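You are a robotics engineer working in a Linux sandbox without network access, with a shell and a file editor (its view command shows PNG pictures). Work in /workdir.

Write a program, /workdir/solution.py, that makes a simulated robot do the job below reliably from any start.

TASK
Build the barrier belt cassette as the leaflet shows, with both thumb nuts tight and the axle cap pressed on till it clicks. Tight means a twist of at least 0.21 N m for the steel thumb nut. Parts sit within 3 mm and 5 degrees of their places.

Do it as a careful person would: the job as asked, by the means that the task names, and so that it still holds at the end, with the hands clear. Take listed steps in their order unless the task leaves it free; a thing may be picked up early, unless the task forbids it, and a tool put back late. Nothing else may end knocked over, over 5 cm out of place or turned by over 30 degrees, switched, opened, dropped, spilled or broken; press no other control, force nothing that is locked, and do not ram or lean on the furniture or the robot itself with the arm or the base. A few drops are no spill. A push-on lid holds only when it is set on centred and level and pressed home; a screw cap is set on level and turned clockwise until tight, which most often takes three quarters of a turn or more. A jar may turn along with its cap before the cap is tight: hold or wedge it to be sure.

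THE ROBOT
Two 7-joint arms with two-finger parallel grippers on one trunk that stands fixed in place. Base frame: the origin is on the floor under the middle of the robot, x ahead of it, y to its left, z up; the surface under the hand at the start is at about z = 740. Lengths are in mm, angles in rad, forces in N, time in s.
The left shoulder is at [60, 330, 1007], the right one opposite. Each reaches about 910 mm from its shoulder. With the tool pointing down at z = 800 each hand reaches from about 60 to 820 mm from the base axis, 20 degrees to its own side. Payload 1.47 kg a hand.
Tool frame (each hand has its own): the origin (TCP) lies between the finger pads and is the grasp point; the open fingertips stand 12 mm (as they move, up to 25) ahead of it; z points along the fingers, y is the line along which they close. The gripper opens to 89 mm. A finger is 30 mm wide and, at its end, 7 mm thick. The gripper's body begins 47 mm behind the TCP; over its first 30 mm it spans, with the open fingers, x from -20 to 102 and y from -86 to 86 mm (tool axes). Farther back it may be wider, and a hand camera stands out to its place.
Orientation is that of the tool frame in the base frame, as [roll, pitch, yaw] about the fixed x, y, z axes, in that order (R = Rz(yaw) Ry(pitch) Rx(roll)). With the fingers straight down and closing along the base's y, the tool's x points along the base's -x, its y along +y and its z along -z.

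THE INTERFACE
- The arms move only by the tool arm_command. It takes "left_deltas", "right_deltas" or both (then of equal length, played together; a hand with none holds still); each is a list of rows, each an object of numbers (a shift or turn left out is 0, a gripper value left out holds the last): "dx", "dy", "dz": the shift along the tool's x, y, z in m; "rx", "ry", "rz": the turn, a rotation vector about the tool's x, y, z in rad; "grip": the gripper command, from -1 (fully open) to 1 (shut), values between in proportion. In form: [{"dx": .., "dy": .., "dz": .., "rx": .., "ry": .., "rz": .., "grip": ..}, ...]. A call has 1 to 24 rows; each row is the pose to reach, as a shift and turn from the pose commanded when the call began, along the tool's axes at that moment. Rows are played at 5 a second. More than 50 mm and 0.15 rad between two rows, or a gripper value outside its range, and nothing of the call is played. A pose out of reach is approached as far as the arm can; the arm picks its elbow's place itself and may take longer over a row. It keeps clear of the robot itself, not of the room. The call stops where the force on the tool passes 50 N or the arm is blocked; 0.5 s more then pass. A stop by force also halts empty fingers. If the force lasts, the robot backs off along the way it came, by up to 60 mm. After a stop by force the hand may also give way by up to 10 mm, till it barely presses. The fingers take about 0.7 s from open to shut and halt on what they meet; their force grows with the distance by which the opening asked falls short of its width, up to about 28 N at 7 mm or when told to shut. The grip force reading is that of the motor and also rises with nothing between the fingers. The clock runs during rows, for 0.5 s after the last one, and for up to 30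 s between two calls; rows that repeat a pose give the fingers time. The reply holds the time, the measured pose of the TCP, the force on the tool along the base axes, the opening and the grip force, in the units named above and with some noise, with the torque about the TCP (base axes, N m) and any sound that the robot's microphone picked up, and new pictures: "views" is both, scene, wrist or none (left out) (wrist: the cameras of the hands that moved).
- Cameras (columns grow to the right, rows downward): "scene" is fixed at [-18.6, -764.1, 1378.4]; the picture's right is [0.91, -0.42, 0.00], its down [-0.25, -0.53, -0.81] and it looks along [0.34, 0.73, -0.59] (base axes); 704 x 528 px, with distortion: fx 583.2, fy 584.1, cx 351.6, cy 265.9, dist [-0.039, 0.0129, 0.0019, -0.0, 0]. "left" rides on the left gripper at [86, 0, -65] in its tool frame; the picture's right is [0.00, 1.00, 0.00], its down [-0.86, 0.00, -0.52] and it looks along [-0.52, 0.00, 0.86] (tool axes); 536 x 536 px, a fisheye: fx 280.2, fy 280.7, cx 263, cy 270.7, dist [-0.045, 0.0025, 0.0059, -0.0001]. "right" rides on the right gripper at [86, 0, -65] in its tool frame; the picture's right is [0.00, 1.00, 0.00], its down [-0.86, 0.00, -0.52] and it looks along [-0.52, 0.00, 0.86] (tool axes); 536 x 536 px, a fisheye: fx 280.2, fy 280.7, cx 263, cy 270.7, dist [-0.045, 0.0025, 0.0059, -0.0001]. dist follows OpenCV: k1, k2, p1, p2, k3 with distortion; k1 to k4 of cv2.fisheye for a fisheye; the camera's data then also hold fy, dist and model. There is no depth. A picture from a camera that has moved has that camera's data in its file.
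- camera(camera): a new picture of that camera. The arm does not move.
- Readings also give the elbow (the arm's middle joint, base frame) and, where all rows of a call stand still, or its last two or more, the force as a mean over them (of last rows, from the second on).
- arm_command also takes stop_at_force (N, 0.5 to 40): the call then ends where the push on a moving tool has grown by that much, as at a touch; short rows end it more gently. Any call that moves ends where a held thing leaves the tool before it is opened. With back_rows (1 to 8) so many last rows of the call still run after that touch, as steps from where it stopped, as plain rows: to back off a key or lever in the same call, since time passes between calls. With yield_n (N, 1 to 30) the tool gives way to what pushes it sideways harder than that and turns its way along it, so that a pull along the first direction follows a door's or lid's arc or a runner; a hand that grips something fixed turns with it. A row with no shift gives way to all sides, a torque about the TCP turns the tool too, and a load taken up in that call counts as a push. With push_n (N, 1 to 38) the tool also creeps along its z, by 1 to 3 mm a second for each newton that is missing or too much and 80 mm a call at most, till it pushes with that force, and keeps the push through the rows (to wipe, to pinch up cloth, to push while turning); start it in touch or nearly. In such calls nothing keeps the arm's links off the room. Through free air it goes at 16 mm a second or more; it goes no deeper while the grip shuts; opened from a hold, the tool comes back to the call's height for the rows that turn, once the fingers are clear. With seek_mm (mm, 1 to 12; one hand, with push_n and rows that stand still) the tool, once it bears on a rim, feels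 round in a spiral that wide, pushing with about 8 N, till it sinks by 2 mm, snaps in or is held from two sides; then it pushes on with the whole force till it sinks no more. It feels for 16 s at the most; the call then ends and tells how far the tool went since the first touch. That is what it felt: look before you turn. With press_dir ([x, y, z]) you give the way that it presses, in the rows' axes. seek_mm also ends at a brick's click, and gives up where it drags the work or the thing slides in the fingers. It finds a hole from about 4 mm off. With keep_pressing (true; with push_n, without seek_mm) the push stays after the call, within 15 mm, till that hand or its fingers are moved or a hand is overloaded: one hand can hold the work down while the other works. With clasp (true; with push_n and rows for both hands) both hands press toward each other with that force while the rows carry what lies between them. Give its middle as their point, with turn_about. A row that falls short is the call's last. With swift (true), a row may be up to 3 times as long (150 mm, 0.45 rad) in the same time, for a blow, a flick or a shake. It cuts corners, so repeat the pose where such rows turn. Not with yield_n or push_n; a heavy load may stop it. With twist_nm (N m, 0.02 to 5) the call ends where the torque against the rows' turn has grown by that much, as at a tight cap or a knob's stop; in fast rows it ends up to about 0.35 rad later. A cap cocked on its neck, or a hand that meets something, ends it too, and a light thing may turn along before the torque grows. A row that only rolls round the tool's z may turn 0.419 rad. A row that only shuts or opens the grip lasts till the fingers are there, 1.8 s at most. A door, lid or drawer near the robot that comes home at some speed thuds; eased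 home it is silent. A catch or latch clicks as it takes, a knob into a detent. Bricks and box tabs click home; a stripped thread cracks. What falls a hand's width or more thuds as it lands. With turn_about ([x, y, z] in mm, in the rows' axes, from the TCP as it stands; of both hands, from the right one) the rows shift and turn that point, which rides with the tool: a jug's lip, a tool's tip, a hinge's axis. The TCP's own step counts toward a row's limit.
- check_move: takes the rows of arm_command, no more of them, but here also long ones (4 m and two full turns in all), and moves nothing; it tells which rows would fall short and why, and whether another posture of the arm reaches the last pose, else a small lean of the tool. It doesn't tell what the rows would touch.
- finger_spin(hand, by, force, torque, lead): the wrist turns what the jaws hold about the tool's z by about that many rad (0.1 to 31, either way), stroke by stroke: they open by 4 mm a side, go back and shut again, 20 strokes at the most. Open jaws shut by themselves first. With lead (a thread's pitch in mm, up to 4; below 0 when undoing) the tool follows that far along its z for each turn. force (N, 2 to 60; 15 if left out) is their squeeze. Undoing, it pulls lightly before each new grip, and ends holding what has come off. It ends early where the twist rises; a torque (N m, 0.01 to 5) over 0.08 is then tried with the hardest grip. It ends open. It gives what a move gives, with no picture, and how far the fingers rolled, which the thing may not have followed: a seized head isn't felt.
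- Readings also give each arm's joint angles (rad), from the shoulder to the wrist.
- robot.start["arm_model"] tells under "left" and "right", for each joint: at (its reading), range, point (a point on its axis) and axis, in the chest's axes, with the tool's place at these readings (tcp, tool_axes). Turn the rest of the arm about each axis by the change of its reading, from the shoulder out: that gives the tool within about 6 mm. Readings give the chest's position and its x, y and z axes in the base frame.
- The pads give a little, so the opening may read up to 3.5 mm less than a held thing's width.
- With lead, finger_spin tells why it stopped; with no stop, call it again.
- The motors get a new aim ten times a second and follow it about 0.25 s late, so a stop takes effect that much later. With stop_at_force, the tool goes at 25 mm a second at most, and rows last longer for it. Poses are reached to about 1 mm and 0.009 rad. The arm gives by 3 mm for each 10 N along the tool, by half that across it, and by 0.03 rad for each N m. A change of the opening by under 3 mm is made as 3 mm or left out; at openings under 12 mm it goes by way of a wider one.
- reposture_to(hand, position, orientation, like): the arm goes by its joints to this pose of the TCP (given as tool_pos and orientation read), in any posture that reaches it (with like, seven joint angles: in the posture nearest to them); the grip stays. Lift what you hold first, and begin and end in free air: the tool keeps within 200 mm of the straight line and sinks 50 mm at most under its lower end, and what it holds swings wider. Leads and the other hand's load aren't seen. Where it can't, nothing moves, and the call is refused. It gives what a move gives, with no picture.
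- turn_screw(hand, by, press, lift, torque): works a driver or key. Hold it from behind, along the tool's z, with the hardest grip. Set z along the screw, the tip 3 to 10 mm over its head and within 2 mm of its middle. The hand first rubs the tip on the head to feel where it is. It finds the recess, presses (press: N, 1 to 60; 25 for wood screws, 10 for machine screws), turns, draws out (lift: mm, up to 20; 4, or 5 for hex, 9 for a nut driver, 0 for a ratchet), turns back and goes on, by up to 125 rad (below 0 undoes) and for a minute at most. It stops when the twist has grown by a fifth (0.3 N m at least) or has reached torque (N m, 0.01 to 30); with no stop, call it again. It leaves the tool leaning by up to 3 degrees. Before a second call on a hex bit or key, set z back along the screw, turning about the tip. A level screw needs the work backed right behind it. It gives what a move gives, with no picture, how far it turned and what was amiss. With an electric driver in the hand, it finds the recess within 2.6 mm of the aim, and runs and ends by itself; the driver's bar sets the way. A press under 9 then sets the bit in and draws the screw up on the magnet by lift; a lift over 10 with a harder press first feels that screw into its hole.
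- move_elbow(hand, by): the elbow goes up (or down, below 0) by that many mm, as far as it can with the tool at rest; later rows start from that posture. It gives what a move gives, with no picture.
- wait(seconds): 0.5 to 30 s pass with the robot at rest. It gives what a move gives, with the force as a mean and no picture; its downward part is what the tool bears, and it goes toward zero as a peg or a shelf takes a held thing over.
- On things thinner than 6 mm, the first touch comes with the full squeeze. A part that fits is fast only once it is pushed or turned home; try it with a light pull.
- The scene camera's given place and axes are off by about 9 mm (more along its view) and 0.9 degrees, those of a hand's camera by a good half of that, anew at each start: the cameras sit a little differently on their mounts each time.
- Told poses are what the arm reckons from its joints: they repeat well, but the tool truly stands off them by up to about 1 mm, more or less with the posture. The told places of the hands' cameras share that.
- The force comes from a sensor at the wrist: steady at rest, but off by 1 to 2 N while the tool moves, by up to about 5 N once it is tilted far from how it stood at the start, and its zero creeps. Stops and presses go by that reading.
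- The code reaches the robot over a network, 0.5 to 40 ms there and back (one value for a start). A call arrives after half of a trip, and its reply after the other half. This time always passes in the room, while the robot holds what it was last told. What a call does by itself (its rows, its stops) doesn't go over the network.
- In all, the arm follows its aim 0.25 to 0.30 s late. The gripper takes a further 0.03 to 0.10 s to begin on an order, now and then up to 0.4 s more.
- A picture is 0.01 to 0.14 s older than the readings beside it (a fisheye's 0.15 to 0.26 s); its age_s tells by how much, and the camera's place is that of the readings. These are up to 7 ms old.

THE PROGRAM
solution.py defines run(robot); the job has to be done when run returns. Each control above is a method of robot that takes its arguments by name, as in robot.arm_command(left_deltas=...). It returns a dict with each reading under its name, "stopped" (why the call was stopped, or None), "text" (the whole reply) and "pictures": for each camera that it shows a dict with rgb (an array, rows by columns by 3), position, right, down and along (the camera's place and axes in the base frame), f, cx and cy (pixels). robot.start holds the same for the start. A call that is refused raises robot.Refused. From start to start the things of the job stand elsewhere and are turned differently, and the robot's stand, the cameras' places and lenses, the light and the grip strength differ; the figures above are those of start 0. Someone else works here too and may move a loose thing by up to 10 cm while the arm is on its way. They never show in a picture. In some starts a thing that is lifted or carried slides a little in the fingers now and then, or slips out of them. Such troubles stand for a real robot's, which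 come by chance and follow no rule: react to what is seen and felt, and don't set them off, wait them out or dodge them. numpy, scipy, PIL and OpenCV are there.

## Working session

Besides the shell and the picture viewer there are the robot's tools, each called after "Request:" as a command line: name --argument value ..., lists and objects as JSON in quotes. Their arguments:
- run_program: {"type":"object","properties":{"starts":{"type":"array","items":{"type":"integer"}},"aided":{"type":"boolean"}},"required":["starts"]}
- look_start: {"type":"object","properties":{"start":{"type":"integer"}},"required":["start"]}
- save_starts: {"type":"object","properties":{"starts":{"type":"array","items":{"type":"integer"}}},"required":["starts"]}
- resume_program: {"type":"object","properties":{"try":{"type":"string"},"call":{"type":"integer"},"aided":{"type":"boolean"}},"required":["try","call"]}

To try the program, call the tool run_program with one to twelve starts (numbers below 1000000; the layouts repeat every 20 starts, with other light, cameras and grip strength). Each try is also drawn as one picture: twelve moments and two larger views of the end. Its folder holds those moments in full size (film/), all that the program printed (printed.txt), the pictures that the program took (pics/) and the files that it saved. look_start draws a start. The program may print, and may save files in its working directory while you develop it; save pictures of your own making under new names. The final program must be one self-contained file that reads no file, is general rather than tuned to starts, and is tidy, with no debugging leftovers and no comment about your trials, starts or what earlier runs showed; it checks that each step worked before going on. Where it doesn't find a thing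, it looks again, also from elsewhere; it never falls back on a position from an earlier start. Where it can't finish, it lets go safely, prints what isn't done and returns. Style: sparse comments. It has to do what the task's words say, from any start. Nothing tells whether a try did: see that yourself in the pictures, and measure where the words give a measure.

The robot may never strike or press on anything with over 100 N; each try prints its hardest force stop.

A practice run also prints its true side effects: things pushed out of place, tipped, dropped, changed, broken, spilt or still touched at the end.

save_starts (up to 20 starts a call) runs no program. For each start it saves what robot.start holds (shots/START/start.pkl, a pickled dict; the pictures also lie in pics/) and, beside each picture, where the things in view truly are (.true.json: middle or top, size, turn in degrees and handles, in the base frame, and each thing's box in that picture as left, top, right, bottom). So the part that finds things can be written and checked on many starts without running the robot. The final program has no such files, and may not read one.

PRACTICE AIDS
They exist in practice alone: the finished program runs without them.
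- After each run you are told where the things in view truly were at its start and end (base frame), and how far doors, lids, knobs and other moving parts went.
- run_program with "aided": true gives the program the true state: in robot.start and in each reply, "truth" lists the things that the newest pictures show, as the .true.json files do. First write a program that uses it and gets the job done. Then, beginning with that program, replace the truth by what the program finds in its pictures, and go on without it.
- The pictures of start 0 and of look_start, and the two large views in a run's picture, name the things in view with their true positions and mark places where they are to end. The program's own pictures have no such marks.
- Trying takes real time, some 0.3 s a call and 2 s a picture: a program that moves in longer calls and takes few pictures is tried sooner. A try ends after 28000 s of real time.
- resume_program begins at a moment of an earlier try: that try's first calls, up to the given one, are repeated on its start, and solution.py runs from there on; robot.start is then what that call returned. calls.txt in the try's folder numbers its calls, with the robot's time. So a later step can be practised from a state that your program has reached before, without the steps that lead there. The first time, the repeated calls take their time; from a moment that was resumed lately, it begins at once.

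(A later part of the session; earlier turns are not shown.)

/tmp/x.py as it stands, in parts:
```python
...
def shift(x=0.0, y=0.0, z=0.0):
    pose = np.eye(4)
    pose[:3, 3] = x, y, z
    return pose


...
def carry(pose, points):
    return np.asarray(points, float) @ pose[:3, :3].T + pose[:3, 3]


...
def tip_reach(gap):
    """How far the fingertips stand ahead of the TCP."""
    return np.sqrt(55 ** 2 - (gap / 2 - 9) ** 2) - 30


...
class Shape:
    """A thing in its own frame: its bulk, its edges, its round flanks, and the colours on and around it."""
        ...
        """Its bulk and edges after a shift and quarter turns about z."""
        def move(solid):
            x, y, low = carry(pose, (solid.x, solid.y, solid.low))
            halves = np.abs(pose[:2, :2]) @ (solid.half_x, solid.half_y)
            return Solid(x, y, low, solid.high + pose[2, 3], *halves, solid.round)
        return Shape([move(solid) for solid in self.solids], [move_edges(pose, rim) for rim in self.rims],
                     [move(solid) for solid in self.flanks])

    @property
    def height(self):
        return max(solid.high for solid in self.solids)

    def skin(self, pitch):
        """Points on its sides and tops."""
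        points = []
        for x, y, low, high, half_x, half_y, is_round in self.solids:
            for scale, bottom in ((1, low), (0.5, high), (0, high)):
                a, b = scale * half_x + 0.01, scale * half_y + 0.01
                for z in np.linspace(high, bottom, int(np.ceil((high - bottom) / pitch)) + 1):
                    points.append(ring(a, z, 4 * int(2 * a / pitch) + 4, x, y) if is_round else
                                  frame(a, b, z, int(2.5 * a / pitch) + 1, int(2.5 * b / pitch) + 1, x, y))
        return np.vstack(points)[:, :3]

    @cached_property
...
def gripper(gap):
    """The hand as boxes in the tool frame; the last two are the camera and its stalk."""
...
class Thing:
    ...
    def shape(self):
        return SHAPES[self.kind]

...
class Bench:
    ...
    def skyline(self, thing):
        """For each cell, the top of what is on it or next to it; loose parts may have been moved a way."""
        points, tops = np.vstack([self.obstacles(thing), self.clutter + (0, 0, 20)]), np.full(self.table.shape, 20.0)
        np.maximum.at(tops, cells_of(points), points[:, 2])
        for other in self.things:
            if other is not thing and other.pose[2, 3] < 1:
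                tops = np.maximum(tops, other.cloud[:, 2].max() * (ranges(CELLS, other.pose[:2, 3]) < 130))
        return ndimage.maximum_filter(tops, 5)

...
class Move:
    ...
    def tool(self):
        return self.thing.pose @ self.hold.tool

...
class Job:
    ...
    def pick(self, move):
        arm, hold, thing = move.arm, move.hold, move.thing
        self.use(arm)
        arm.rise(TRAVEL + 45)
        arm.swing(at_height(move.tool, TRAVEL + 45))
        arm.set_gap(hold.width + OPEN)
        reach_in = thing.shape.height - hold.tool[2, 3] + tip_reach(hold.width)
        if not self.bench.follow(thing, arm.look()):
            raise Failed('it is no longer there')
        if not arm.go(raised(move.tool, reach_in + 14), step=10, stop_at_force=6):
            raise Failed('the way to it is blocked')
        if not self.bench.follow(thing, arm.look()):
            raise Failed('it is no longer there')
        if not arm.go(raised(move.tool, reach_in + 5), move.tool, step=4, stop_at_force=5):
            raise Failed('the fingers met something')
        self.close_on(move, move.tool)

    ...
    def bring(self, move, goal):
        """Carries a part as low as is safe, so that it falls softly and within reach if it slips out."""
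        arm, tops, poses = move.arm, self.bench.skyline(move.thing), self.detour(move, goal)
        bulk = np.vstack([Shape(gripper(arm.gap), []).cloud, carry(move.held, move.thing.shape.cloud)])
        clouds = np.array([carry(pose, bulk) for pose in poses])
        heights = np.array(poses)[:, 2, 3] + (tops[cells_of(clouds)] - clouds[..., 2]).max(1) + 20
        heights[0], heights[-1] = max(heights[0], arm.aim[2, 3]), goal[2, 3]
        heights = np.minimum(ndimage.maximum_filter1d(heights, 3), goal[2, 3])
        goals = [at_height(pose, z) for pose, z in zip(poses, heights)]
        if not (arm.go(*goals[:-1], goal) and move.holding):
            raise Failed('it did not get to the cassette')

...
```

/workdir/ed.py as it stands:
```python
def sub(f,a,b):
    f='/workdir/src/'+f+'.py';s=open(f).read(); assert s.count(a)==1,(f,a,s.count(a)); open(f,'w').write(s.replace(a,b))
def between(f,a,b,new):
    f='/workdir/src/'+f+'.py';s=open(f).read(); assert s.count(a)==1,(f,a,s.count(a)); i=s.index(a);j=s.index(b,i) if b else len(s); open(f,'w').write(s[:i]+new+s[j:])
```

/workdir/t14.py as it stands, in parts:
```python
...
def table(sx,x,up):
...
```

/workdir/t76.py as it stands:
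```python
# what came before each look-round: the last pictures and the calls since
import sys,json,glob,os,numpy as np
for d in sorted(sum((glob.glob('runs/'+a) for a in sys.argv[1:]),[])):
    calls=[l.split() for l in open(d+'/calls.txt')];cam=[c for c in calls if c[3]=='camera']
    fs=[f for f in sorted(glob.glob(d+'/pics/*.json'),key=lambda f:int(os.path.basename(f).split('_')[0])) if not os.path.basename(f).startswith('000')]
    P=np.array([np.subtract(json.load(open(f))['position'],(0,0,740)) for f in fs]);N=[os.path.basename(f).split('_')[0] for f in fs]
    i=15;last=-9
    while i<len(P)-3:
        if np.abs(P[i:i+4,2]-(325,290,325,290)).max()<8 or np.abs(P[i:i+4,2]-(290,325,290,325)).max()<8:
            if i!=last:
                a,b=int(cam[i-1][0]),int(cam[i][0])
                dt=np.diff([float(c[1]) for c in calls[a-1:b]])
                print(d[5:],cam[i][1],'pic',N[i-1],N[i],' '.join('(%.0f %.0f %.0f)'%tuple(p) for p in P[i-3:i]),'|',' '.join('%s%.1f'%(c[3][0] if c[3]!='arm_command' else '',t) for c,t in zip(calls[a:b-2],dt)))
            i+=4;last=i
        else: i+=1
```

```bash
cd /workdir && cat > p.py <<'EOF'
from ed import *
sub('e_job', '''    @property
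    def holding(self):
''', '''    @property
    def depth(self):
        """How far the fingers reach down the part, and so how far it can slide between them."""
        return self.thing.shape.height - self.hold.tool[2, 3] + tip_reach(self.hold.width)

    @property
    def holding(self):
''')
sub('e_job', "        reach_in = thing.shape.height - hold.tool[2, 3] + tip_reach(hold.width)\n", "")
sub('e_job', "reach_in + 14", "move.depth + 14")
sub('e_job', "reach_in + 5", "move.depth + 5")
sub('e_job', '''        bulk = np.vstack([Shape(gripper(arm.gap), []).cloud, carry(move.held, move.thing.shape.cloud)])
''', '''        slid = carry(shift(z=move.depth) @ move.held, move.thing.shape.cloud)
        bulk = np.vstack([Shape(gripper(arm.gap), []).cloud, slid])
''')
sub('e_job', "np.minimum(ndimage.maximum_filter1d(heights, 3), goal[2, 3])", "np.minimum(ndimage.grey_closing(ndimage.maximum_filter1d(heights, 3), 7), goal[2, 3])")
sub('d_bench', "np.full(self.table.shape, 20.0)", "np.full(self.table.shape, 10.0)")
EOF
python3 p.py; python3 final.py /tmp/x.py; timeout 550 python3 t81.py 313 316 318 319 | awk '/rows/{n++; if($12<mh||!mh)mh=$12; if($14<mp||!mp)mp=$14; z+=$10} END{print n,mh,mp,z/n}'; sed -n '17,24p' runs/051_start313/log.txt | cut -c1-200;  sed -n '188,196p' runs/051_start319/log.txt | cut -c1-200; grep -h -A3 "spun" runs/051_start319/log.txt | cut -c1-250
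```

```text
2038 lines; over 120: 0 max 120 False
76 20 24 120.895
[82] 1 pad [25.  0.] right (388.2 -203.0 0.0 @-130.1) 127.00
[87]   follow (387.8 -202.9 0.0 @-129.0) 1.00 1.00
[90]   follow (387.9 -203.5 0.0 @-129.0) 0.71 0.00
[90]   TROUBLE it is no longer there (388.3 -207.6 52.5 @-96.9) 32.90 [-0.4  0.1 -0.1]
[110]   base (413.3 -92.4 0.5 @116.8) 0.74 (413.3 -92.4 0.4 @116.8)
[110]   seated (-0.3 0.8 -4.6 @-0.2) 0.62 0.00
[110]   seated (0.1 0.5 0.8 @0.0) 0.94 0.00
[110]   seated (-0.5 0.4 -3.2 @-0.5) 0.40 0.00
[429]   base (452.2 -49.6 -1.0 @88.6) 0.79 (452.2 -49.3 -1.0 @88.6)
[429]   seated (0.4 1.0 1.3 @0.1) 0.95 1.00
[429]   room 50.00
[429] 14 panel [52.3  0. ] right (367.3 -285.8 12.0 @178.5) 743.90
[433]   follow (367.7 -284.4 12.0 @-179.5) 0.57 1.00
[436]   follow (366.7 -284.4 12.0 @178.9) 0.43 1.00
[436]   TROUBLE it is no longer there (367.9 -284.8 143.3 @-179.5) 13.90 [-0.9  0.2 -0.4]
[455]   seated (0.0 0.0 0.0 @0.0) 0.00 0.00
[455]   found panel [ 367.48 -283.88   58.  ] up [0. 0. 1.] 1 0
[527]   spun (50.3 -49.1 119.8 @-135.8) 44.40
[528]     > finger_spin fingers rolled: 15.708 strokes: 6
[528]   spun (50.0 -49.2 118.9 @-136.0) 44.40
[529]     > finger_spin fingers rolled: 6.336 strokes: 5 stopped: the twist at the wrist rose to the torque asked for
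[529]   spun (49.2 -49.4 118.6 @26.7) 44.40
[533]   base (453.1 -49.7 0.4 @88.7) 0.73 (453.1 -49.6 0.4 @88.6)
[533]   seated (-0.5 -0.0 0.2 @-0.0) 1.00 1.00
[533]   room 50.00
--
[554]   spun (-48.2 47.9 118.2 @-145.7) 45.10
[555]     > finger_spin fingers rolled: 15.708 strokes: 6
[555]   spun (-47.6 48.2 116.3 @-146.6) 45.10
[556]     > finger_spin fingers rolled: 5.393 strokes: 4 stopped: the twist at the wrist rose to the torque asked for
[556]   spun (-45.7 48.5 115.4 @-55.3) 45.10
[560]   base (451.2 -50.7 0.5 @88.2) 0.74 (451.3 -50.8 0.7 @88.0)
[560]   seated (0.4 0.4 1.4 @-0.0) 1.00 1.00
[565]   base (452.3 -49.4 -0.5 @88.1) 0.79 (452.6 -49.2 -0.5 @88.2)
--
[568]   spun (49.2 -49.2 112.4 @-65.0) 45.10
[570]   room -2.25
[570]   rescue right 95.30 (588.3 -84.2 29.8 @-135.0) tilt 15.00 width 21.19 rest [0. 0. 1.] push None room 5.84
[570] 18 cap None right (583.7 -88.7 0.0 @-135.0) 1305.60
```

View /workdir/v/bring.png

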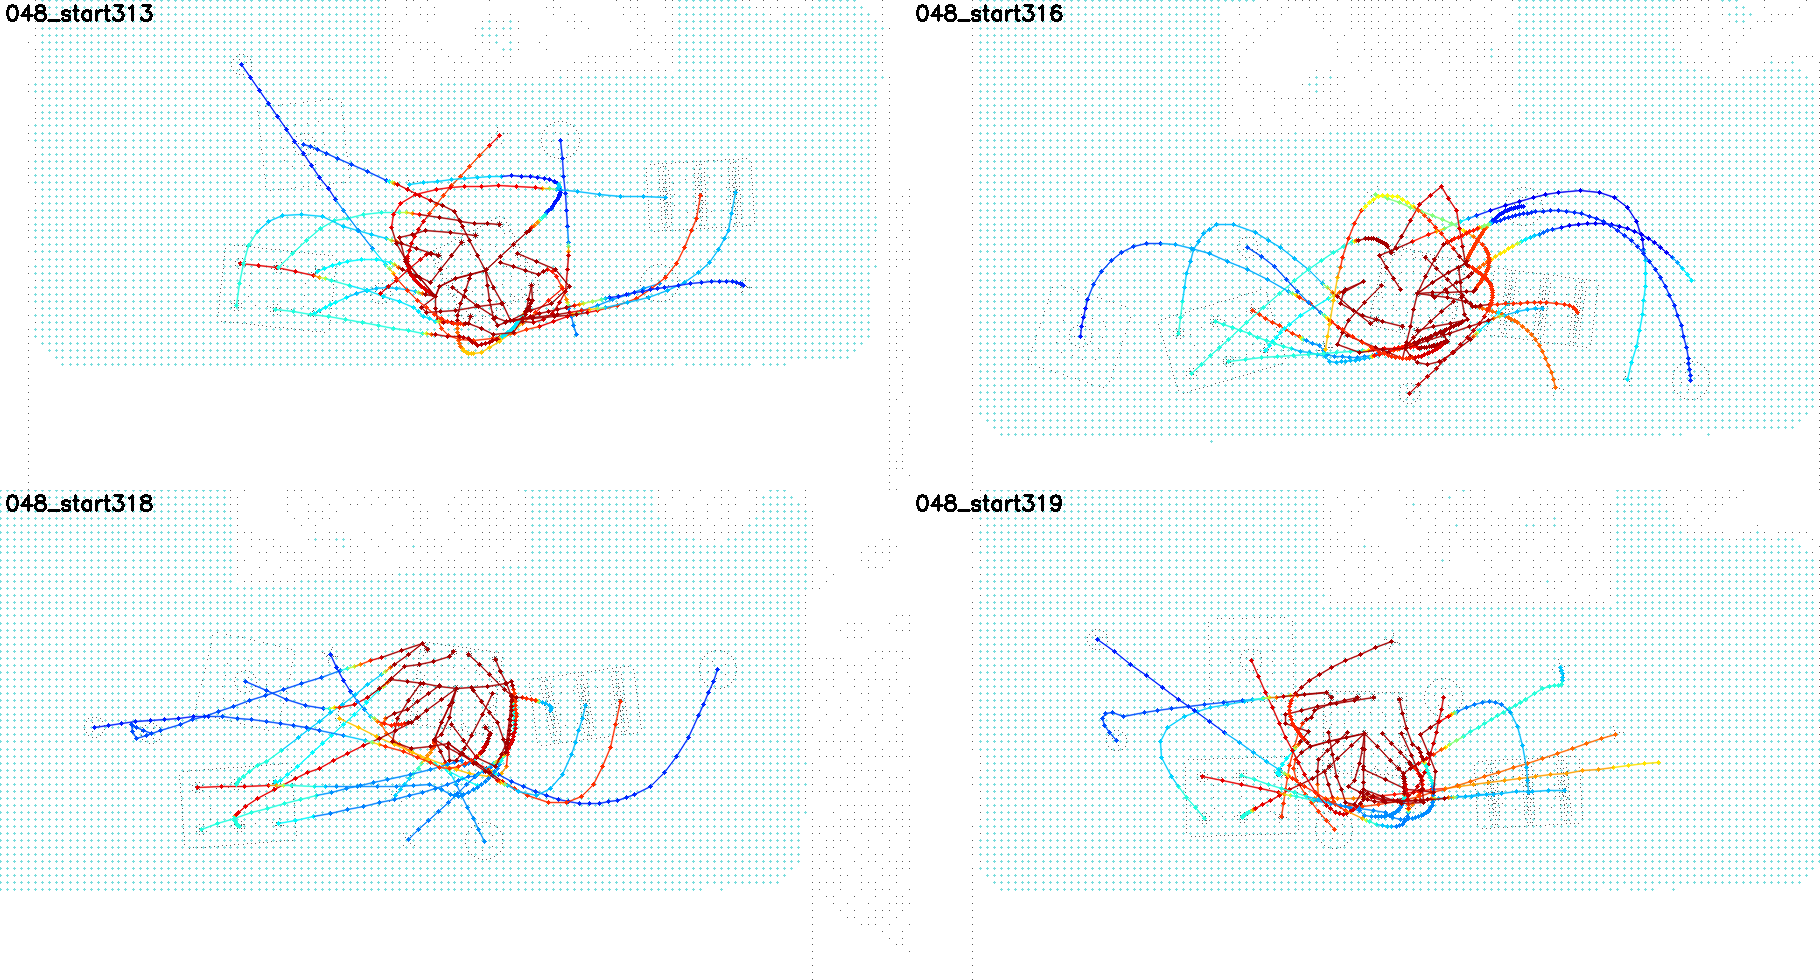

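```bash
cd /workdir && python3 final.py && cp solution.py final_v4.py && rm -rf src_052 && cp -r src src_052
```

```text
2038 lines; over 120: 0 max 120 False
```

Request:
run_program --starts '[324,325,326,327,328,329,330,331,332,333,334,335]'

```text
start 324: the program ran to its end; ended at 1451 s after 669 calls; force stops 0; side effects: none; picture: runs/052_start324/film.png
truly, at the start (base frame, mm): cassette base middle [356.0, 41.0, 809.0], turned -88.0 degrees; nylon bush middle [471.0, -202.0, 747.0], turned 54.0 degrees; nylon bush middle [551.0, -28.0, 747.0], turned -161.0 degrees; spring drum middle [368.0, -141.0, 747.0], turned -120.0 degrees; red belt spool middle [477.0, 82.0, 765.0], turned 171.0 degrees; brake pad middle [261.0, -138.0, 747.0], turned 16.0 degrees; brake pad middle [212.0, -85.0, 747.0], turned -170.0 degrees; corner pillar middle [260.0, 267.0, 799.0], turned -88.0 degrees; corner pillar middle [261.0, 212.0, 799.0], turned -88.0 degrees; corner pillar middle [320.0, 269.0, 799.0], turned -88.0 degrees; corner pillar middle [321.0, 214.0, 799.0], turned -88.0 degrees; belt roller middle [263.0, 157.0, 796.0], turned -88.0 degrees; belt roller middle [323.0, 159.0, 796.0], turned -88.0 degrees; wall panel middle [353.0, -300.0, 798.0], turned 29.0 degrees; wall panel middle [377.0, -344.0, 798.0], turned 29.0 degrees; wall panel middle [402.0, -387.0, 798.0], turned 29.0 degrees
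truly, at the end (base frame, mm): cassette base middle [356.0, 41.0, 809.0], turned -88.0 degrees; corner pillar middle [403.0, 92.0, 799.0], turned 154.0 degrees; corner pillar middle [309.0, -9.0, 799.0], turned -27.0 degrees; corner pillar middle [306.0, 89.0, 799.0], turned -11.0 degrees; corner pillar middle [406.0, -6.0, 799.0], turned -117.0 degrees; belt roller middle [306.0, 28.0, 796.0], turned 145.0 degrees; belt roller middle [304.0, 50.0, 796.0], turned -22.0 degrees; wall panel middle [358.0, -11.0, 798.0], turned 2.0 degrees; wall panel middle [409.0, 43.0, 798.0], turned 92.0 degrees; cassette lid middle [356.0, 41.0, 855.0], turned 92.0 degrees; steel thumb nut middle [403.0, 92.0, 859.0], turned -98.0 degrees; steel thumb nut middle [309.0, -9.0, 859.0], turned 64.0 degrees; axle cap middle [356.0, 41.0, 874.0], turned 32.0 degrees; panel stand middle [377.0, -343.0, 753.0], turned -61.0 degrees

start 325: the program ran to its end; ended at 1349 s after 600 calls; force stops 0; side effects: none; picture: runs/052_start325/film.png
truly, at the start (base frame, mm): cassette base middle [362.0, -212.0, 809.0], turned 83.0 degrees; nylon bush middle [301.0, 9.0, 747.0], turned -150.0 degrees; nylon bush middle [528.0, -132.0, 747.0], turned -76.0 degrees; spring drum middle [570.0, -37.0, 747.0], turned -104.0 degrees; red belt spool middle [442.0, -28.0, 765.0], turned 160.0 degrees; brake pad middle [335.0, -359.0, 747.0], turned -108.0 degrees; brake pad middle [640.0, -294.0, 747.0], turned 15.0 degrees; corner pillar middle [370.0, 252.0, 799.0], turned -82.0 degrees; corner pillar middle [378.0, 198.0, 799.0], turned -82.0 degrees; corner pillar middle [429.0, 261.0, 799.0], turned -82.0 degrees; corner pillar middle [437.0, 206.0, 799.0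], turned -82.0 degrees; belt roller middle [386.0, 143.0, 796.0], turned -82.0 degrees; belt roller middle [445.0, 152.0, 796.0], turned -82.0 degrees; wall panel middle [504.0, -252.0, 798.0], turned 12.0 degrees; wall panel middle [515.0, -301.0, 798.0], turned 12.0 degrees; wall panel middle [525.0, -350.0, 798.0], turned 12.0 degrees
truly, at the end (base frame, mm): cassette base middle [363.0, -212.0, 809.0], turned 83.0 degrees; corner pillar middle [309.0, -255.0, 799.0], turned 139.0 degrees; corner pillar middle [417.0, -169.0, 799.0], turned -89.0 degrees; corner pillar middle [320.0, -159.0, 799.0], turned -15.0 degrees; corner pillar middle [405.0, -266.0, 799.0], turned -119.0 degrees; belt roller middle [412.0, -229.0, 796.0], turned -44.0 degrees; belt roller middle [414.0, -208.0, 796.0], turned -59.0 degrees; wall panel middle [310.0, -206.0, 798.0], turned 83.0 degrees; wall panel middle [356.0, -265.0, 798.0], turned -7.0 degrees; cassette lid middle [363.0, -213.0, 855.0], turned -96.0 degrees; steel thumb nut middle [417.0, -169.0, 859.0], turned 133.0 degrees; steel thumb nut middle [308.0, -255.0, 859.0], turned 13.0 degrees; axle cap middle [363.0, -212.0, 874.0], turned -107.0 degrees

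start 326: the program ran to its end; ended at 1475 s after 654 calls; force stops 0; side effects: none; picture: runs/052_start326/film.png
truly, at the start (base frame, mm): cassette base middle [302.0, -49.0, 809.0], turned 173.0 degrees; nylon bush middle [518.0, 26.0, 747.0], turned 48.0 degrees; nylon bush middle [607.0, -410.0, 747.0], turned 102.0 degrees; spring drum middle [357.0, -288.0, 747.0], turned -10.0 degrees; red belt spool middle [541.0, -149.0, 765.0], turned 8.0 degrees; brake pad middle [414.0, -86.0, 747.0], turned -106.0 degrees; brake pad middle [422.0, -177.0, 747.0], turned -157.0 degrees; corner pillar middle [261.0, 240.0, 799.0], turned -101.0 degrees; corner pillar middle [250.0, 186.0, 799.0], turned -101.0 degrees; corner pillar middle [320.0, 228.0, 799.0], turned -101.0 degrees; corner pillar middle [309.0, 174.0, 799.0], turned -101.0 degrees; belt roller middle [240.0, 132.0, 796.0], turned -101.0 degrees; belt roller middle [299.0, 120.0, 796.0], turned -101.0 degrees; wall panel middle [455.0, -300.0, 798.0], turned 0.0 degrees; wall panel middle [455.0, -350.0, 798.0], turned 0.0 degrees; wall panel middle [455.0, -400.0, 798.0], turned 0.0 degrees
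truly, at the end (base frame, mm): cassette base middle [302.0, -49.0, 809.0], turned 173.0 degrees; red belt spool middle [302.0, -49.0, 805.0], turned 136.0 degrees; corner pillar middle [344.0, -104.0, 799.0], turned 102.0 degrees; corner pillar middle [356.0, -7.0, 799.0], turned -138.0 degrees; corner pillar middle [259.0, 5.0, 799.0], turned -18.0 degrees; corner pillar middle [247.0, -92.0, 799.0], turned 86.0 degrees; belt roller middle [319.0, 0.0, 796.0], turned 58.0 degrees; belt roller middle [297.0, 3.0, 796.0], turned 27.0 degrees; wall panel middle [295.0, -102.0, 798.0], turned -7.0 degrees; wall panel middle [249.0, -43.0, 798.0], turned 83.0 degrees; wall panel middle [354.0, -56.0, 798.0], turned 83.0 degrees; cassette lid middle [302.0, -50.0, 855.0], turned 173.0 degrees; steel thumb nut middle [344.0, -104.0, 859.0], turned -28.0 degrees; steel thumb nut middle [259.0, 6.0, 859.0], turned -98.0 degrees; axle cap middle [302.0, -49.0, 874.0], turned -49.0 degrees; panel stand middle [455.0, -350.0, 753.0], turned -90.0 degrees

start 327: the program ran to its end; ended at 1372 s after 554 calls; force stops 0; side effects: none; picture: runs/052_start327/film.png
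truly, at the start (base frame, mm): cassette base middle [400.0, 108.0, 809.0], turned 88.0 degrees; nylon bush middle [455.0, -61.0, 747.0], turned 130.0 degrees; nylon bush middle [560.0, 45.0, 747.0], turned -22.0 degrees; spring drum middle [301.0, -126.0, 747.0], turned -105.0 degrees; red belt spool middle [573.0, 137.0, 765.0], turned -130.0 degrees; brake pad middle [521.0, -118.0, 747.0], turned -32.0 degrees; brake pad middle [544.0, -40.0, 747.0], turned 64.0 degrees; corner pillar middle [318.0, 336.0, 799.0], turned -98.0 degrees; corner pillar middle [310.0, 281.0, 799.0], turned -98.0 degrees; corner pillar middle [377.0, 327.0, 799.0], turned -98.0 degrees; corner pillar middle [370.0, 273.0, 799.0], turned -98.0 degrees; belt roller middle [303.0, 227.0, 796.0], turned -98.0 degrees; belt roller middle [362.0, 218.0, 796.0], turned -98.0 degrees; wall panel middle [490.0, -247.0, 798.0], turned 11.0 degrees; wall panel middle [500.0, -296.0, 798.0], turned 11.0 degrees; wall panel middle [510.0, -345.0, 798.0], turned 11.0 degrees
truly, at the end (base frame, mm): cassette base middle [400.0, 108.0, 809.0], turned 89.0 degrees; nylon bush middle [455.0, -61.0, 747.0], turned 130.0 degrees; nylon bush middle [560.0, 45.0, 747.0], turned -22.0 degrees; spring drum middle [301.0, -126.0, 747.0], turned -105.0 degrees; red belt spool middle [573.0, 137.0, 765.0], turned -130.0 degrees; brake pad middle [423.0, 131.0, 759.0], turned -163.0 degrees; brake pad middle [400.0, 84.0, 759.0], turned 89.0 degrees; corner pillar middle [318.0, 336.0, 799.0], turned -98.0 degrees; corner pillar middle [310.0, 281.0, 799.0], turned -98.0 degrees; corner pillar middle [377.0, 327.0, 799.0], turned -98.0 degrees; corner pillar middle [370.0, 273.0, 799.0], turned -98.0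 degrees; belt roller middle [303.0, 227.0, 796.0], turned -98.0 degrees; belt roller middle [362.0, 218.0, 796.0], turned -98.0 degrees; wall panel middle [490.0, -247.0, 798.0], turned 11.0 degrees; wall panel middle [500.0, -296.0, 798.0], turned 11.0 degrees; wall panel middle [510.0, -345.0, 798.0], turned 11.0 degrees
Stopped: the pad lies where the hand cannot get at it. Not fitted: pad, bush, drum, roller, roller, spool, bush, pillar, pillar, pillar, pillar, panel, panel, panel, lid, nut, nut, cap.

start 328: the program ran to its end; ended at 1356 s after 609 calls; force stops 0; side effects: none; picture: runs/052_start328/film.png
truly, at the start (base frame, mm): cassette base middle [498.0, 49.0, 809.0], turned 82.0 degrees; nylon bush middle [364.0, -366.0, 747.0], turned 142.0 degrees; nylon bush middle [619.0, -64.0, 747.0], turned -178.0 degrees; spring drum middle [622.0, 63.0, 747.0], turned -67.0 degrees; red belt spool middle [570.0, -159.0, 765.0], turned 111.0 degrees; brake pad middle [343.0, -15.0, 747.0], turned 159.0 degrees; brake pad middle [405.0, -221.0, 747.0], turned -72.0 degrees; corner pillar middle [406.0, 313.0, 799.0], turned -82.0 degrees; corner pillar middle [413.0, 259.0, 799.0], turned -82.0 degrees; corner pillar middle [465.0, 322.0, 799.0], turned -82.0 degrees; corner pillar middle [473.0, 267.0, 799.0], turned -82.0 degrees; belt roller middle [421.0, 204.0, 796.0], turned -82.0 degrees; belt roller middle [480.0, 213.0, 796.0], turned -82.0 degrees; wall panel middle [556.0, -284.0, 798.0], turned 15.0 degrees; wall panel middle [569.0, -333.0, 798.0], turned 15.0 degrees; wall panel middle [582.0, -381.0, 798.0], turned 15.0 degrees
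truly, at the end (base frame, mm): cassette base middle [498.0, 49.0, 809.0], turned 81.0 degrees; corner pillar middle [539.0, -7.0, 799.0], turned 119.0 degrees; corner pillar middle [442.0, 8.0, 799.0], turned 74.0 degrees; corner pillar middle [457.0, 104.0, 799.0], turned -16.0 degrees; belt roller middle [546.0, 30.0, 796.0], turned 134.0 degrees; wall panel middle [490.0, -3.0, 798.0], turned -9.0 degrees; wall panel middle [445.0, 57.0, 798.0], turned 81.0 degrees; cassette lid middle [498.0, 49.0, 855.0], turned -98.0 degrees; steel thumb nut middle [442.0, 8.0, 859.0], turned 98.0 degrees; steel thumb nut middle [554.0, 90.0, 859.0], turned 40.0 degrees; axle cap middle [498.0, 49.0, 874.0], turned -63.0 degrees

start 329: the program ran to its end; ended at 1712 s after 766 calls; force stops 0; side effects: none; picture: runs/052_start329/film.png
truly, at the start (base frame, mm): cassette base middle [522.0, -113.0, 809.0], turned 88.0 degrees; nylon bush middle [303.0, -447.0, 747.0], turned 52.0 degrees; nylon bush middle [462.0, -580.0, 747.0], turned -142.0 degrees; spring drum middle [297.0, -244.0, 747.0], turned 129.0 degrees; red belt spool middle [408.0, -297.0, 765.0], turned 144.0 degrees; brake pad middle [270.0, 35.0, 747.0], turned -97.0 degrees; brake pad middle [320.0, -44.0, 747.0], turned -124.0 degrees; corner pillar middle [352.0, 233.0, 799.0], turned -94.0 degrees; corner pillar middle [348.0, 178.0, 799.0], turned -94.0 degrees; corner pillar middle [411.0, 229.0, 799.0], turned -94.0 degrees; corner pillar middle [408.0, 174.0, 799.0], turned -94.0 degrees; belt roller middle [344.0, 123.0, 796.0], turned -94.0 degrees; belt roller middle [404.0, 119.0, 796.0], turned -94.0 degrees; wall panel middle [561.0, -253.0, 798.0], turned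 3.0 degrees; wall panel middle [563.0, -303.0, 798.0], turned 3.0 degrees; wall panel middle [566.0, -353.0, 798.0], turned 3.0 degrees
truly, at the end (base frame, mm): cassette base middle [523.0, -112.0, 809.0], turned 88.0 degrees; corner pillar middle [472.0, -159.0, 799.0], turned 83.0 degrees; corner pillar middle [476.0, -62.0, 799.0], turned -7.0 degrees; corner pillar middle [570.0, -162.0, 799.0], turned 98.0 degrees; belt roller middle [573.0, -124.0, 796.0], turned 55.0 degrees; wall panel middle [470.0, -111.0, 798.0], turned 88.0 degrees; wall panel middle [522.0, -165.0, 798.0], turned -2.0 degrees; cassette lid middle [523.0, -112.0, 855.0], turned 88.0 degrees; steel thumb nut middle [472.0, -160.0, 859.0], turned -5.0 degrees; steel thumb nut middle [573.0, -65.0, 859.0], turned -57.0 degrees; axle cap middle [523.0, -112.0, 874.0], turned -34.0 degrees

start 330: the program ran to its end; ended at 1375 s after 606 calls; force stops 0; side effects: none; picture: runs/052_start330/film.png
truly, at the start (base frame, mm): cassette base middle [388.0, 0.0, 809.0], turned -89.0 degrees; nylon bush middle [528.0, 57.0, 747.0], turned -3.0 degrees; nylon bush middle [503.0, 3.0, 747.0], turned -75.0 degrees; spring drum middle [251.0, 42.0, 747.0], turned 102.0 degrees; red belt spool middle [523.0, -148.0, 765.0], turned -79.0 degrees; brake pad middle [491.0, -67.0, 747.0], turned -74.0 degrees; brake pad middle [236.0, -286.0, 747.0], turned 31.0 degrees; corner pillar middle [249.0, 249.0, 799.0], turned -76.0 degrees; corner pillar middle [262.0, 196.0, 799.0], turned -76.0 degrees; corner pillar middle [307.0, 264.0, 799.0], turned -76.0 degrees; corner pillar middle [320.0, 211.0, 799.0], turned -76.0 degrees; belt roller middle [276.0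, 143.0, 796.0], turned -76.0 degrees; belt roller middle [334.0, 157.0, 796.0], turned -76.0 degrees; wall panel middle [355.0, -310.0, 798.0], turned 23.0 degrees; wall panel middle [374.0, -356.0, 798.0], turned 23.0 degrees; wall panel middle [393.0, -402.0, 798.0], turned 23.0 degrees
truly, at the end (base frame, mm): cassette base middle [389.0, -1.0, 809.0], turned -89.0 degrees; corner pillar middle [341.0, -51.0, 799.0], turned 76.0 degrees; corner pillar middle [339.0, 47.0, 799.0], turned -31.0 degrees; corner pillar middle [439.0, -49.0, 799.0], turned -105.0 degrees; belt roller middle [337.0, 9.0, 796.0], turned -15.0 degrees; belt roller middle [339.0, -13.0, 796.0], turned 150.0 degrees; wall panel middle [390.0, -54.0, 798.0], turned 1.0 degrees; cassette lid middle [389.0, -1.0, 855.0], turned -89.0 degrees; steel thumb nut middle [437.0, 49.0, 859.0], turned -154.0 degrees; steel thumb nut middle [341.0, -50.0, 859.0], turned 46.0 degrees; axle cap middle [389.0, -1.0, 874.0], turned 24.0 degrees; panel stand middle [374.0, -356.0, 753.0], turned -67.0 degrees

start 331: the program ran to its end; ended at 1288 s after 581 calls; force stops 0; side effects: none; picture: runs/052_start331/film.png
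truly, at the start (base frame, mm): cassette base middle [469.0, -107.0, 809.0], turned -150.0 degrees; nylon bush middle [455.0, -322.0, 747.0], turned -128.0 degrees; nylon bush middle [354.0, -221.0, 747.0], turned 97.0 degrees; spring drum middle [505.0, -467.0, 747.0], turned 155.0 degrees; red belt spool middle [650.0, -121.0, 765.0], turned -10.0 degrees; brake pad middle [661.0, -188.0, 747.0], turned -111.0 degrees; brake pad middle [332.0, -180.0, 747.0], turned 52.0 degrees; corner pillar middle [349.0, 186.0, 799.0], turned -73.0 degrees; corner pillar middle [365.0, 134.0, 799.0], turned -73.0 degrees; corner pillar middle [406.0, 203.0, 799.0], turned -73.0 degrees; corner pillar middle [422.0, 151.0, 799.0], turned -73.0 degrees; belt roller middle [380.0, 81.0, 796.0], turned -73.0 degrees; belt roller middle [438.0, 98.0, 796.0], turned -73.0 degrees; wall panel middle [583.0, -267.0, 798.0], turned -9.0 degrees; wall panel middle [575.0, -316.0, 798.0], turned -9.0 degrees; wall panel middle [567.0, -366.0, 798.0], turned -9.0 degrees
truly, at the end (base frame, mm): cassette base middle [469.0, -107.0, 809.0], turned -150.0 degrees; corner pillar middle [402.0, -90.0, 799.0], turned 49.0 degrees; corner pillar middle [536.0, -125.0, 799.0], turned -73.0 degrees; corner pillar middle [452.0, -174.0, 799.0], turned 123.0 degrees; corner pillar middle [486.0, -40.0, 799.0], turned -42.0 degrees; belt roller middle [452.0, -58.0, 796.0], turned -74.0 degrees; belt roller middle [433.0, -69.0, 796.0], turned 91.0 degrees; wall panel middle [495.0, -153.0, 798.0], turned 30.0 degrees; wall panel middle [423.0, -134.0, 798.0], turned -60.0 degrees; cassette lid middle [468.0, -107.0, 855.0], turned -150.0 degrees; steel thumb nut middle [402.0, -90.0, 859.0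], turned 77.0 degrees; steel thumb nut middle [536.0, -125.0, 859.0], turned -55.0 degrees; axle cap middle [469.0, -107.0, 874.0], turned -19.0 degrees

start 332: the program ran to its end; ended at 2517 s after 1178 calls; force stops 0; side effects: none; picture: runs/052_start332/film.png
truly, at the start (base frame, mm): cassette base middle [449.0, -19.0, 809.0], turned -167.0 degrees; nylon bush middle [327.0, 93.0, 747.0], turned 157.0 degrees; nylon bush middle [677.0, -25.0, 747.0], turned -48.0 degrees; spring drum middle [547.0, -197.0, 747.0], turned -78.0 degrees; red belt spool middle [611.0, -294.0, 765.0], turned 15.0 degrees; brake pad middle [372.0, -403.0, 747.0], turned -63.0 degrees; brake pad middle [481.0, -124.0, 747.0], turned 177.0 degrees; corner pillar middle [400.0, 206.0, 799.0], turned -80.0 degrees; corner pillar middle [410.0, 152.0, 799.0], turned -80.0 degrees; corner pillar middle [459.0, 216.0, 799.0], turned -80.0 degrees; corner pillar middle [469.0, 162.0, 799.0], turned -80.0 degrees; belt roller middle [419.0, 98.0, 796.0], turned -80.0 degrees; belt roller middle [478.0, 108.0, 796.0], turned -80.0 degrees; wall panel middle [490.0, -315.0, 798.0], turned 1.0 degrees; wall panel middle [491.0, -365.0, 798.0], turned 1.0 degrees; wall panel middle [492.0, -415.0, 798.0], turned 1.0 degrees
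truly, at the end (base frame, mm): cassette base middle [448.0, -19.0, 809.0], turned -167.0 degrees; corner pillar middle [389.0, 17.0, 799.0], turned 25.0 degrees; corner pillar middle [412.0, -78.0, 799.0], turned 115.0 degrees; corner pillar middle [507.0, -56.0, 799.0], turned -89.0 degrees; wall panel middle [500.0, -6.0, 798.0], turned 103.0 degrees; wall panel middle [461.0, -71.0, 798.0], turned 13.0 degrees; wall panel middle [397.0, -31.0, 798.0], turned 103.0 degrees; cassette lid middle [449.0, -20.0, 855.0], turned -77.0 degrees; steel thumb nut middle [507.0, -55.0, 859.0], turned -137.0 degrees; steel thumb nut middle [389.0, 17.0, 859.0], turned 72.0 degrees; axle cap middle [448.0, -19.0, 874.0], turned 142.0 degrees; panel stand middle [491.0, -358.0, 753.0], turned -90.0 degrees

start 333: the program ran to its end; ended at 1355 s after 615 calls; force stops 0; side effects: none; picture: runs/052_start333/film.png
truly, at the start (base frame, mm): cassette base middle [413.0, -92.0, 809.0], turned 117.0 degrees; nylon bush middle [608.0, -113.0, 747.0], turned 178.0 degrees; nylon bush middle [537.0, 16.0, 747.0], turned -150.0 degrees; spring drum middle [396.0, -342.0, 747.0], turned -41.0 degrees; red belt spool middle [600.0, -201.0, 765.0], turned -67.0 degrees; brake pad middle [322.0, -223.0, 747.0], turned -14.0 degrees; brake pad middle [388.0, -203.0, 747.0], turned 52.0 degrees; corner pillar middle [363.0, 263.0, 799.0], turned -95.0 degrees; corner pillar middle [358.0, 208.0, 799.0], turned -95.0 degrees; corner pillar middle [423.0, 257.0, 799.0], turned -95.0 degrees; corner pillar middle [417.0, 202.0, 799.0], turned -95.0 degrees; belt roller middle [352.0, 153.0, 796.0], turned -95.0 degrees; belt roller middle [412.0, 148.0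, 796.0], turned -95.0 degrees; wall panel middle [518.0, -350.0, 798.0], turned 4.0 degrees; wall panel middle [521.0, -400.0, 798.0], turned 4.0 degrees; wall panel middle [525.0, -450.0, 798.0], turned 4.0 degrees
truly, at the end (base frame, mm): cassette base middle [413.0, -92.0, 809.0], turned 117.0 degrees; corner pillar middle [392.0, -159.0, 799.0], turned 82.0 degrees; corner pillar middle [435.0, -27.0, 799.0], turned -69.0 degrees; corner pillar middle [479.0, -114.0, 799.0], turned -128.0 degrees; corner pillar middle [348.0, -71.0, 799.0], turned 21.0 degrees; belt roller middle [464.0, -79.0, 796.0], turned -8.0 degrees; wall panel middle [437.0, -140.0, 798.0], turned 27.0 degrees; wall panel middle [390.0, -45.0, 798.0], turned 27.0 degrees; wall panel middle [366.0, -116.0, 798.0], turned -63.0 degrees; cassette lid middle [413.0, -92.0, 855.0], turned -63.0 degrees; steel thumb nut middle [435.0, -26.0, 859.0], turned 148.0 degrees; steel thumb nut middle [392.0, -158.0, 859.0], turned 124.0 degrees; axle cap middle [413.0, -92.0, 874.0], turned 88.0 degrees; panel stand middle [522.0, -401.0, 753.0], turned -89.0 degrees

start 334: the program ran to its end; ended at 1479 s after 664 calls; force stops 0; side effects: none; picture: runs/052_start334/film.png
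truly, at the start (base frame, mm): cassette base middle [323.0, -75.0, 809.0], turned -171.0 degrees; nylon bush middle [566.0, -47.0, 747.0], turned -115.0 degrees; nylon bush middle [553.0, -294.0, 747.0], turned -6.0 degrees; spring drum middle [495.0, -86.0, 747.0], turned 128.0 degrees; red belt spool middle [325.0, -415.0, 765.0], turned -134.0 degrees; brake pad middle [323.0, -346.0, 747.0], turned 111.0 degrees; brake pad middle [293.0, -284.0, 747.0], turned -73.0 degrees; corner pillar middle [329.0, 179.0, 799.0], turned -97.0 degrees; corner pillar middle [323.0, 124.0, 799.0], turned -97.0 degrees; corner pillar middle [389.0, 171.0, 799.0], turned -97.0 degrees; corner pillar middle [382.0, 117.0, 799.0], turned -97.0 degrees; belt roller middle [316.0, 69.0, 796.0], turned -97.0 degrees; belt roller middle [376.0, 62.0, 796.0], turned -97.0 degrees; wall panel middle [517.0, -355.0, 798.0], turned 10.0 degrees; wall panel middle [526.0, -404.0, 798.0], turned 10.0 degrees; wall panel middle [535.0, -454.0, 798.0], turned 10.0 degrees
truly, at the end (base frame, mm): cassette base middle [323.0, -75.0, 809.0], turned -171.0 degrees; corner pillar middle [267.0, -35.0, 799.0], turned 16.0 degrees; corner pillar middle [282.0, -132.0, 799.0], turned 91.0 degrees; corner pillar middle [378.0, -116.0, 799.0], turned -118.0 degrees; wall panel middle [331.0, -128.0, 798.0], turned 9.0 degrees; wall panel middle [270.0, -83.0, 798.0], turned 99.0 degrees; wall panel middle [375.0, -68.0, 798.0], turned 99.0 degrees; cassette lid middle [323.0, -76.0, 855.0], turned -171.0 degrees; steel thumb nut middle [267.0, -35.0, 859.0], turned -40.0 degrees; steel thumb nut middle [379.0, -116.0, 859.0], turned -77.0 degrees; axle cap middle [323.0, -75.0, 874.0], turned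 171.0 degrees; panel stand middle [526.0, -405.0, 753.0], turned -80.0 degrees

start 335: the program ran to its end; ended at 1473 s after 655 calls; force stops 0; side effects: none; picture: runs/052_start335/film.png
truly, at the start (base frame, mm): cassette base middle [483.0, -117.0, 809.0], turned 91.0 degrees; nylon bush middle [431.0, -230.0, 747.0], turned 7.0 degrees; nylon bush middle [337.0, -80.0, 747.0], turned 129.0 degrees; spring drum middle [438.0, -361.0, 747.0], turned -73.0 degrees; red belt spool middle [593.0, -195.0, 765.0], turned -170.0 degrees; brake pad middle [719.0, -379.0, 747.0], turned 153.0 degrees; brake pad middle [345.0, -359.0, 747.0], turned 32.0 degrees; corner pillar middle [358.0, 221.0, 799.0], turned -101.0 degrees; corner pillar middle [348.0, 167.0, 799.0], turned -101.0 degrees; corner pillar middle [417.0, 210.0, 799.0], turned -101.0 degrees; corner pillar middle [407.0, 156.0, 799.0], turned -101.0 degrees; belt roller middle [338.0, 113.0, 796.0], turned -101.0 degrees; belt roller middle [397.0, 102.0, 796.0], turned -101.0 degrees; wall panel middle [555.0, -284.0, 798.0], turned 0.0 degrees; wall panel middle [555.0, -334.0, 798.0], turned 0.0 degrees; wall panel middle [555.0, -384.0, 798.0], turned 0.0 degrees
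truly, at the end (base frame, mm): cassette base middle [483.0, -117.0, 809.0], turned 91.0 degrees; corner pillar middle [435.0, -167.0, 799.0], turned 81.0 degrees; corner pillar middle [433.0, -69.0, 799.0], turned -9.0 degrees; corner pillar middle [532.0, -165.0, 799.0], turned -129.0 degrees; belt roller middle [534.0, -127.0, 796.0], turned -40.0 degrees; wall panel middle [483.0, -170.0, 798.0], turned 1.0 degrees; wall panel middle [430.0, -118.0, 798.0], turned 91.0 degrees; wall panel middle [482.0, -64.0, 798.0], turned 1.0 degrees; cassette lid middle [483.0, -117.0, 855.0], turned 1.0 degrees; steel thumb nut middle [435.0, -167.0, 859.0], turned 163.0 degrees; steel thumb nut middle [531.0, -67.0, 859.0], turned -105.0 degrees; axle cap middle [483.0, -117.0, 874.0], turned -25.0 degrees
```

```bash
cd /workdir; cmp solution.py final_v4.py; for d in runs/052_start*; do echo $d $(cat $d/printed.txt); done; python3 t76.py '052*' | cut -c1-400; cat t69.py | head -30
```

```text
runs/052_start324
runs/052_start325
runs/052_start326
runs/052_start327 Stopped: the pad lies where the hand cannot get at it. Not fitted: pad, bush, drum, roller, roller, spool, bush, pillar, pillar, pillar, pillar, panel, panel, panel, lid, nut, nut, cap.
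runs/052_start328
runs/052_start329
runs/052_start330
runs/052_start331
runs/052_start332
runs/052_start333
runs/052_start334
runs/052_start335
052_start324 638.3 pic 418 426 (342 243 209) (351 33 318) (344 28 247) | 1.4 r2.1 1.3 r2.8 0.9
052_start324 812.1 pic 526 538 (358 61 325) (498 110 274) (497 111 123) | 2.4 1.1 1.4 2.3 1.3 2.3 0.9 1.3 r1.9 0.9
052_start324 1386.5 pic 675 688 (366 53 277) (471 -179 275) (471 -179 120) | 2.4 1.1 1.3 1.7 1.3 5.4 1.3 1.3 r4.6 0.9
052_start325 183.8 pic 100 127 (361 -218 279) (402 -180 132) (402 -180 262) | 2.2 r2.0 0.9 1.4 9.7 1.9 1.2 5.3 2.6 3.0 9.5 3.0 1.2 5.3 2.4 1.4 1.3 r3.0 0.9
052_start326 209.1 pic 150 160 (272 -11 261) (564 -486 275) (563 -485 118) | 1.1 5.3 1.4 1.4 1.4 r5.2 0.9
052_start327 116.9 pic 082 093 (589 -124 290) (590 -122 132) (400 116 279) | 1.4 1.2 2.4 0.9 1.4 r5.4 1.0
052_start327 799.6 pic 381 388 (394 106 278) (437 144 132) (436 144 260) | 1.4 1.4 r3.0 0.9
052_start329 832.6 pic 528 540 (529 -112 325) (620 -9 275) (621 -9 124) | 2.4 1.2 1.4 1.6 1.4 2.3 1.0 1.4 r4.5 1.0
052_start329 1365.2 pic 655 669 (508 -124 277) (507 -511 275) (507 -511 121) | 2.4 1.2 1.3 5.5 0.5 1.3 5.4 1.4 1.4 r2.9 1.0
052_start329 1573.5 pic 746 759 (361 -504 325) (381 -484 275) (381 -484 122) | 2.4 1.2 1.6 5.4 3.6 1.4 2.4 0.9 1.4 r1.8 1.0
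052_start330 193.2 pic 122 140 (165 -287 288) (164 -287 130) (394 2 277) | 1.4 1.0 5.3 0.8 1.8 1.1 1.4 5.3 1.2 1.3 1.4 r6.3 0.9
052_start330 860.2 pic 546 556 (473 2 248) (542 230 274) (541 230 120) | 1.0 5.3 1.2 1.4 1.5 r1.0 0.9
052_start332 117.2 pic 081 092 (429 -443 290) (429 -442 132) (448 -29 278) | 1.1 1.4 2.4 1.0 1.6 r2.9 0.9
052_start332 328.8 pic 184 197 (545 329 289) (623 165 289) (623 166 132) | 2.1 1.1 1.4 1.7 1.2 2.4 1.1 1.4 r2.6 1.0
052_start332 554.3 pic 300 314 (447 -30 279) (475 21 134) (476 21 262) | 15.6 r3.4 1.2 1.8 6.5 1.0 3.4 1.4 1.6 r1.1 1.0
052_start332 913.5 pic 514 527 (406 6 132) (406 5 131) (403 7 131) | 1.3 0.9 3.5 5.4 1.6 1.4 3.4 1.4 r2.6 1.0
052_start332 1190.1 pic 652 664 (472 63 248) (546 -283 274) (547 -284 114) | 2.4 1.8 1.6 1.4 1.4 4.0 1.4 1.4 r4.9 1.0
052_start332 1841.6 pic 1011 1039 (449 -4 325) (450 -4 321) (450 -4 323) | 2.3 1.0 5.4 0.7 1.0 1.6 1.0 1.5 1.0 1.5 1.0 1.5 1.0 1.6 1.0 1.5 1.0 1.6 1.0 1.5 1.0 1.6 5.4 1.4 2.8
052_start333 836.7 pic 536 546 (334 -132 244) (305 14 272) (303 14 118) | 1.0 5.4 1.1 1.4 1.3 r0.9 1.0
052_start334 195.7 pic 120 134 (377 -390 290) (376 -391 132) (320 -84 279) | 5.4 6.9 2.7 1.1 5.4 1.9 1.4 1.4 r5.2 1.0
052_start334 238.3 pic 152 163 (394 -332 324) (406 -286 290) (407 -288 132) | 1.0 5.4 1.3 1.4 1.7 r5.5 0.9
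052_start334 614.1 pic 381 392 (407 -62 247) (327 110 273) (326 110 209) | 3.1 1.2 1.6 5.5 1.3 2.4 1.6 r3.1 1.0
052_start335 376.0 pic 258 267 (487 -121 318) (536 -212 246) (615 -277 275) | 1.0 2.4 1.0 1.1 r4.8 1.0
052_start335 1092.9 pic 580 603 (333 226 120) (479 -120 259) (456 -109 248) | 3.4 r2.3 r2.1 2.0 1.3 9.6 2.2 1.2 5.3 2.6 1.8 9.4 3.1 1.1 5.4 2.2 1.4 1.3 r1.6 0.9
052_start335 1407.8 pic 646 675 (487 -112 258) (512 -131 247) (471 -129 276) | 2.8 2.1 f12.8 0.9 2.6 2.9 r2.6 r2.1 1.1 2.0 9.5 2.1 1.2 5.4 2.6 5.3 1.4 9.4 2.9 1.2 5.4 2.1 1.4 1.6 r4.6 1.0
# inner-state montage of final-build runs: t69.py GLOB  bases from args file
import sys,json,glob,os,cv2,numpy as np
B=json.loads(sys.argv[2]);rows=[[],[],[]]
for d in sorted(glob.glob('runs/'+sys.argv[1])):
    s=d.split('start')[1]
    if s not in B: continue
    fs=[f for f in sorted(glob.glob(d+'/pics/*.json'),key=lambda f:int(os.path.basename(f).split('_')[0])) if not os.path.basename(f).startswith('000')]
    J=[json.load(open(f)) for f in fs];P=np.array([np.subtract(j['position'],(0,0,740)) for j in J])
    done=[i for i in range(15,len(P)) if abs(P[i,2]-248)<2.8 and np.hypot(*(P[i,:2]-B[s]))<170]
    for row,i,z,h in zip(rows,(done[0],done[-4],len(P)-1),(15,100,115),(62,95,85)):
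        p=J[i];im=cv2.imread(fs[i][:-4]+'png');v=np.array([p['right'],p['down'],p['along']])@(np.r_[B[s],740+z]-p['position']);o=np.hypot(*v[:2]);a=np.arctan2(o,v[2])
        u=v[:2]*a*np.polyval(np.r_[p['dist'][::-1],1],a*a)/o*(p['f'],p['fy'])+(p['cx'],p['cy'])
        c=cv2.resize(cv2.getRectSubPix(im,(2*h,2*h),tuple(map(float,u))),(250,250),interpolation=cv2.INTER_CUBIC);cv2.putText(c,s,(5,20),0,.6,(0,0,255),2);row.append(c)
out=[]
for k in range(0,len(rows[0]),6):
    for row in rows[:2]:
        r=row[k:k+6];r+=[r[0]*0]*(6-len(r));out.append(np.hstack(r))
cv2.imwrite('v/inner.png',np.vstack(out))
```

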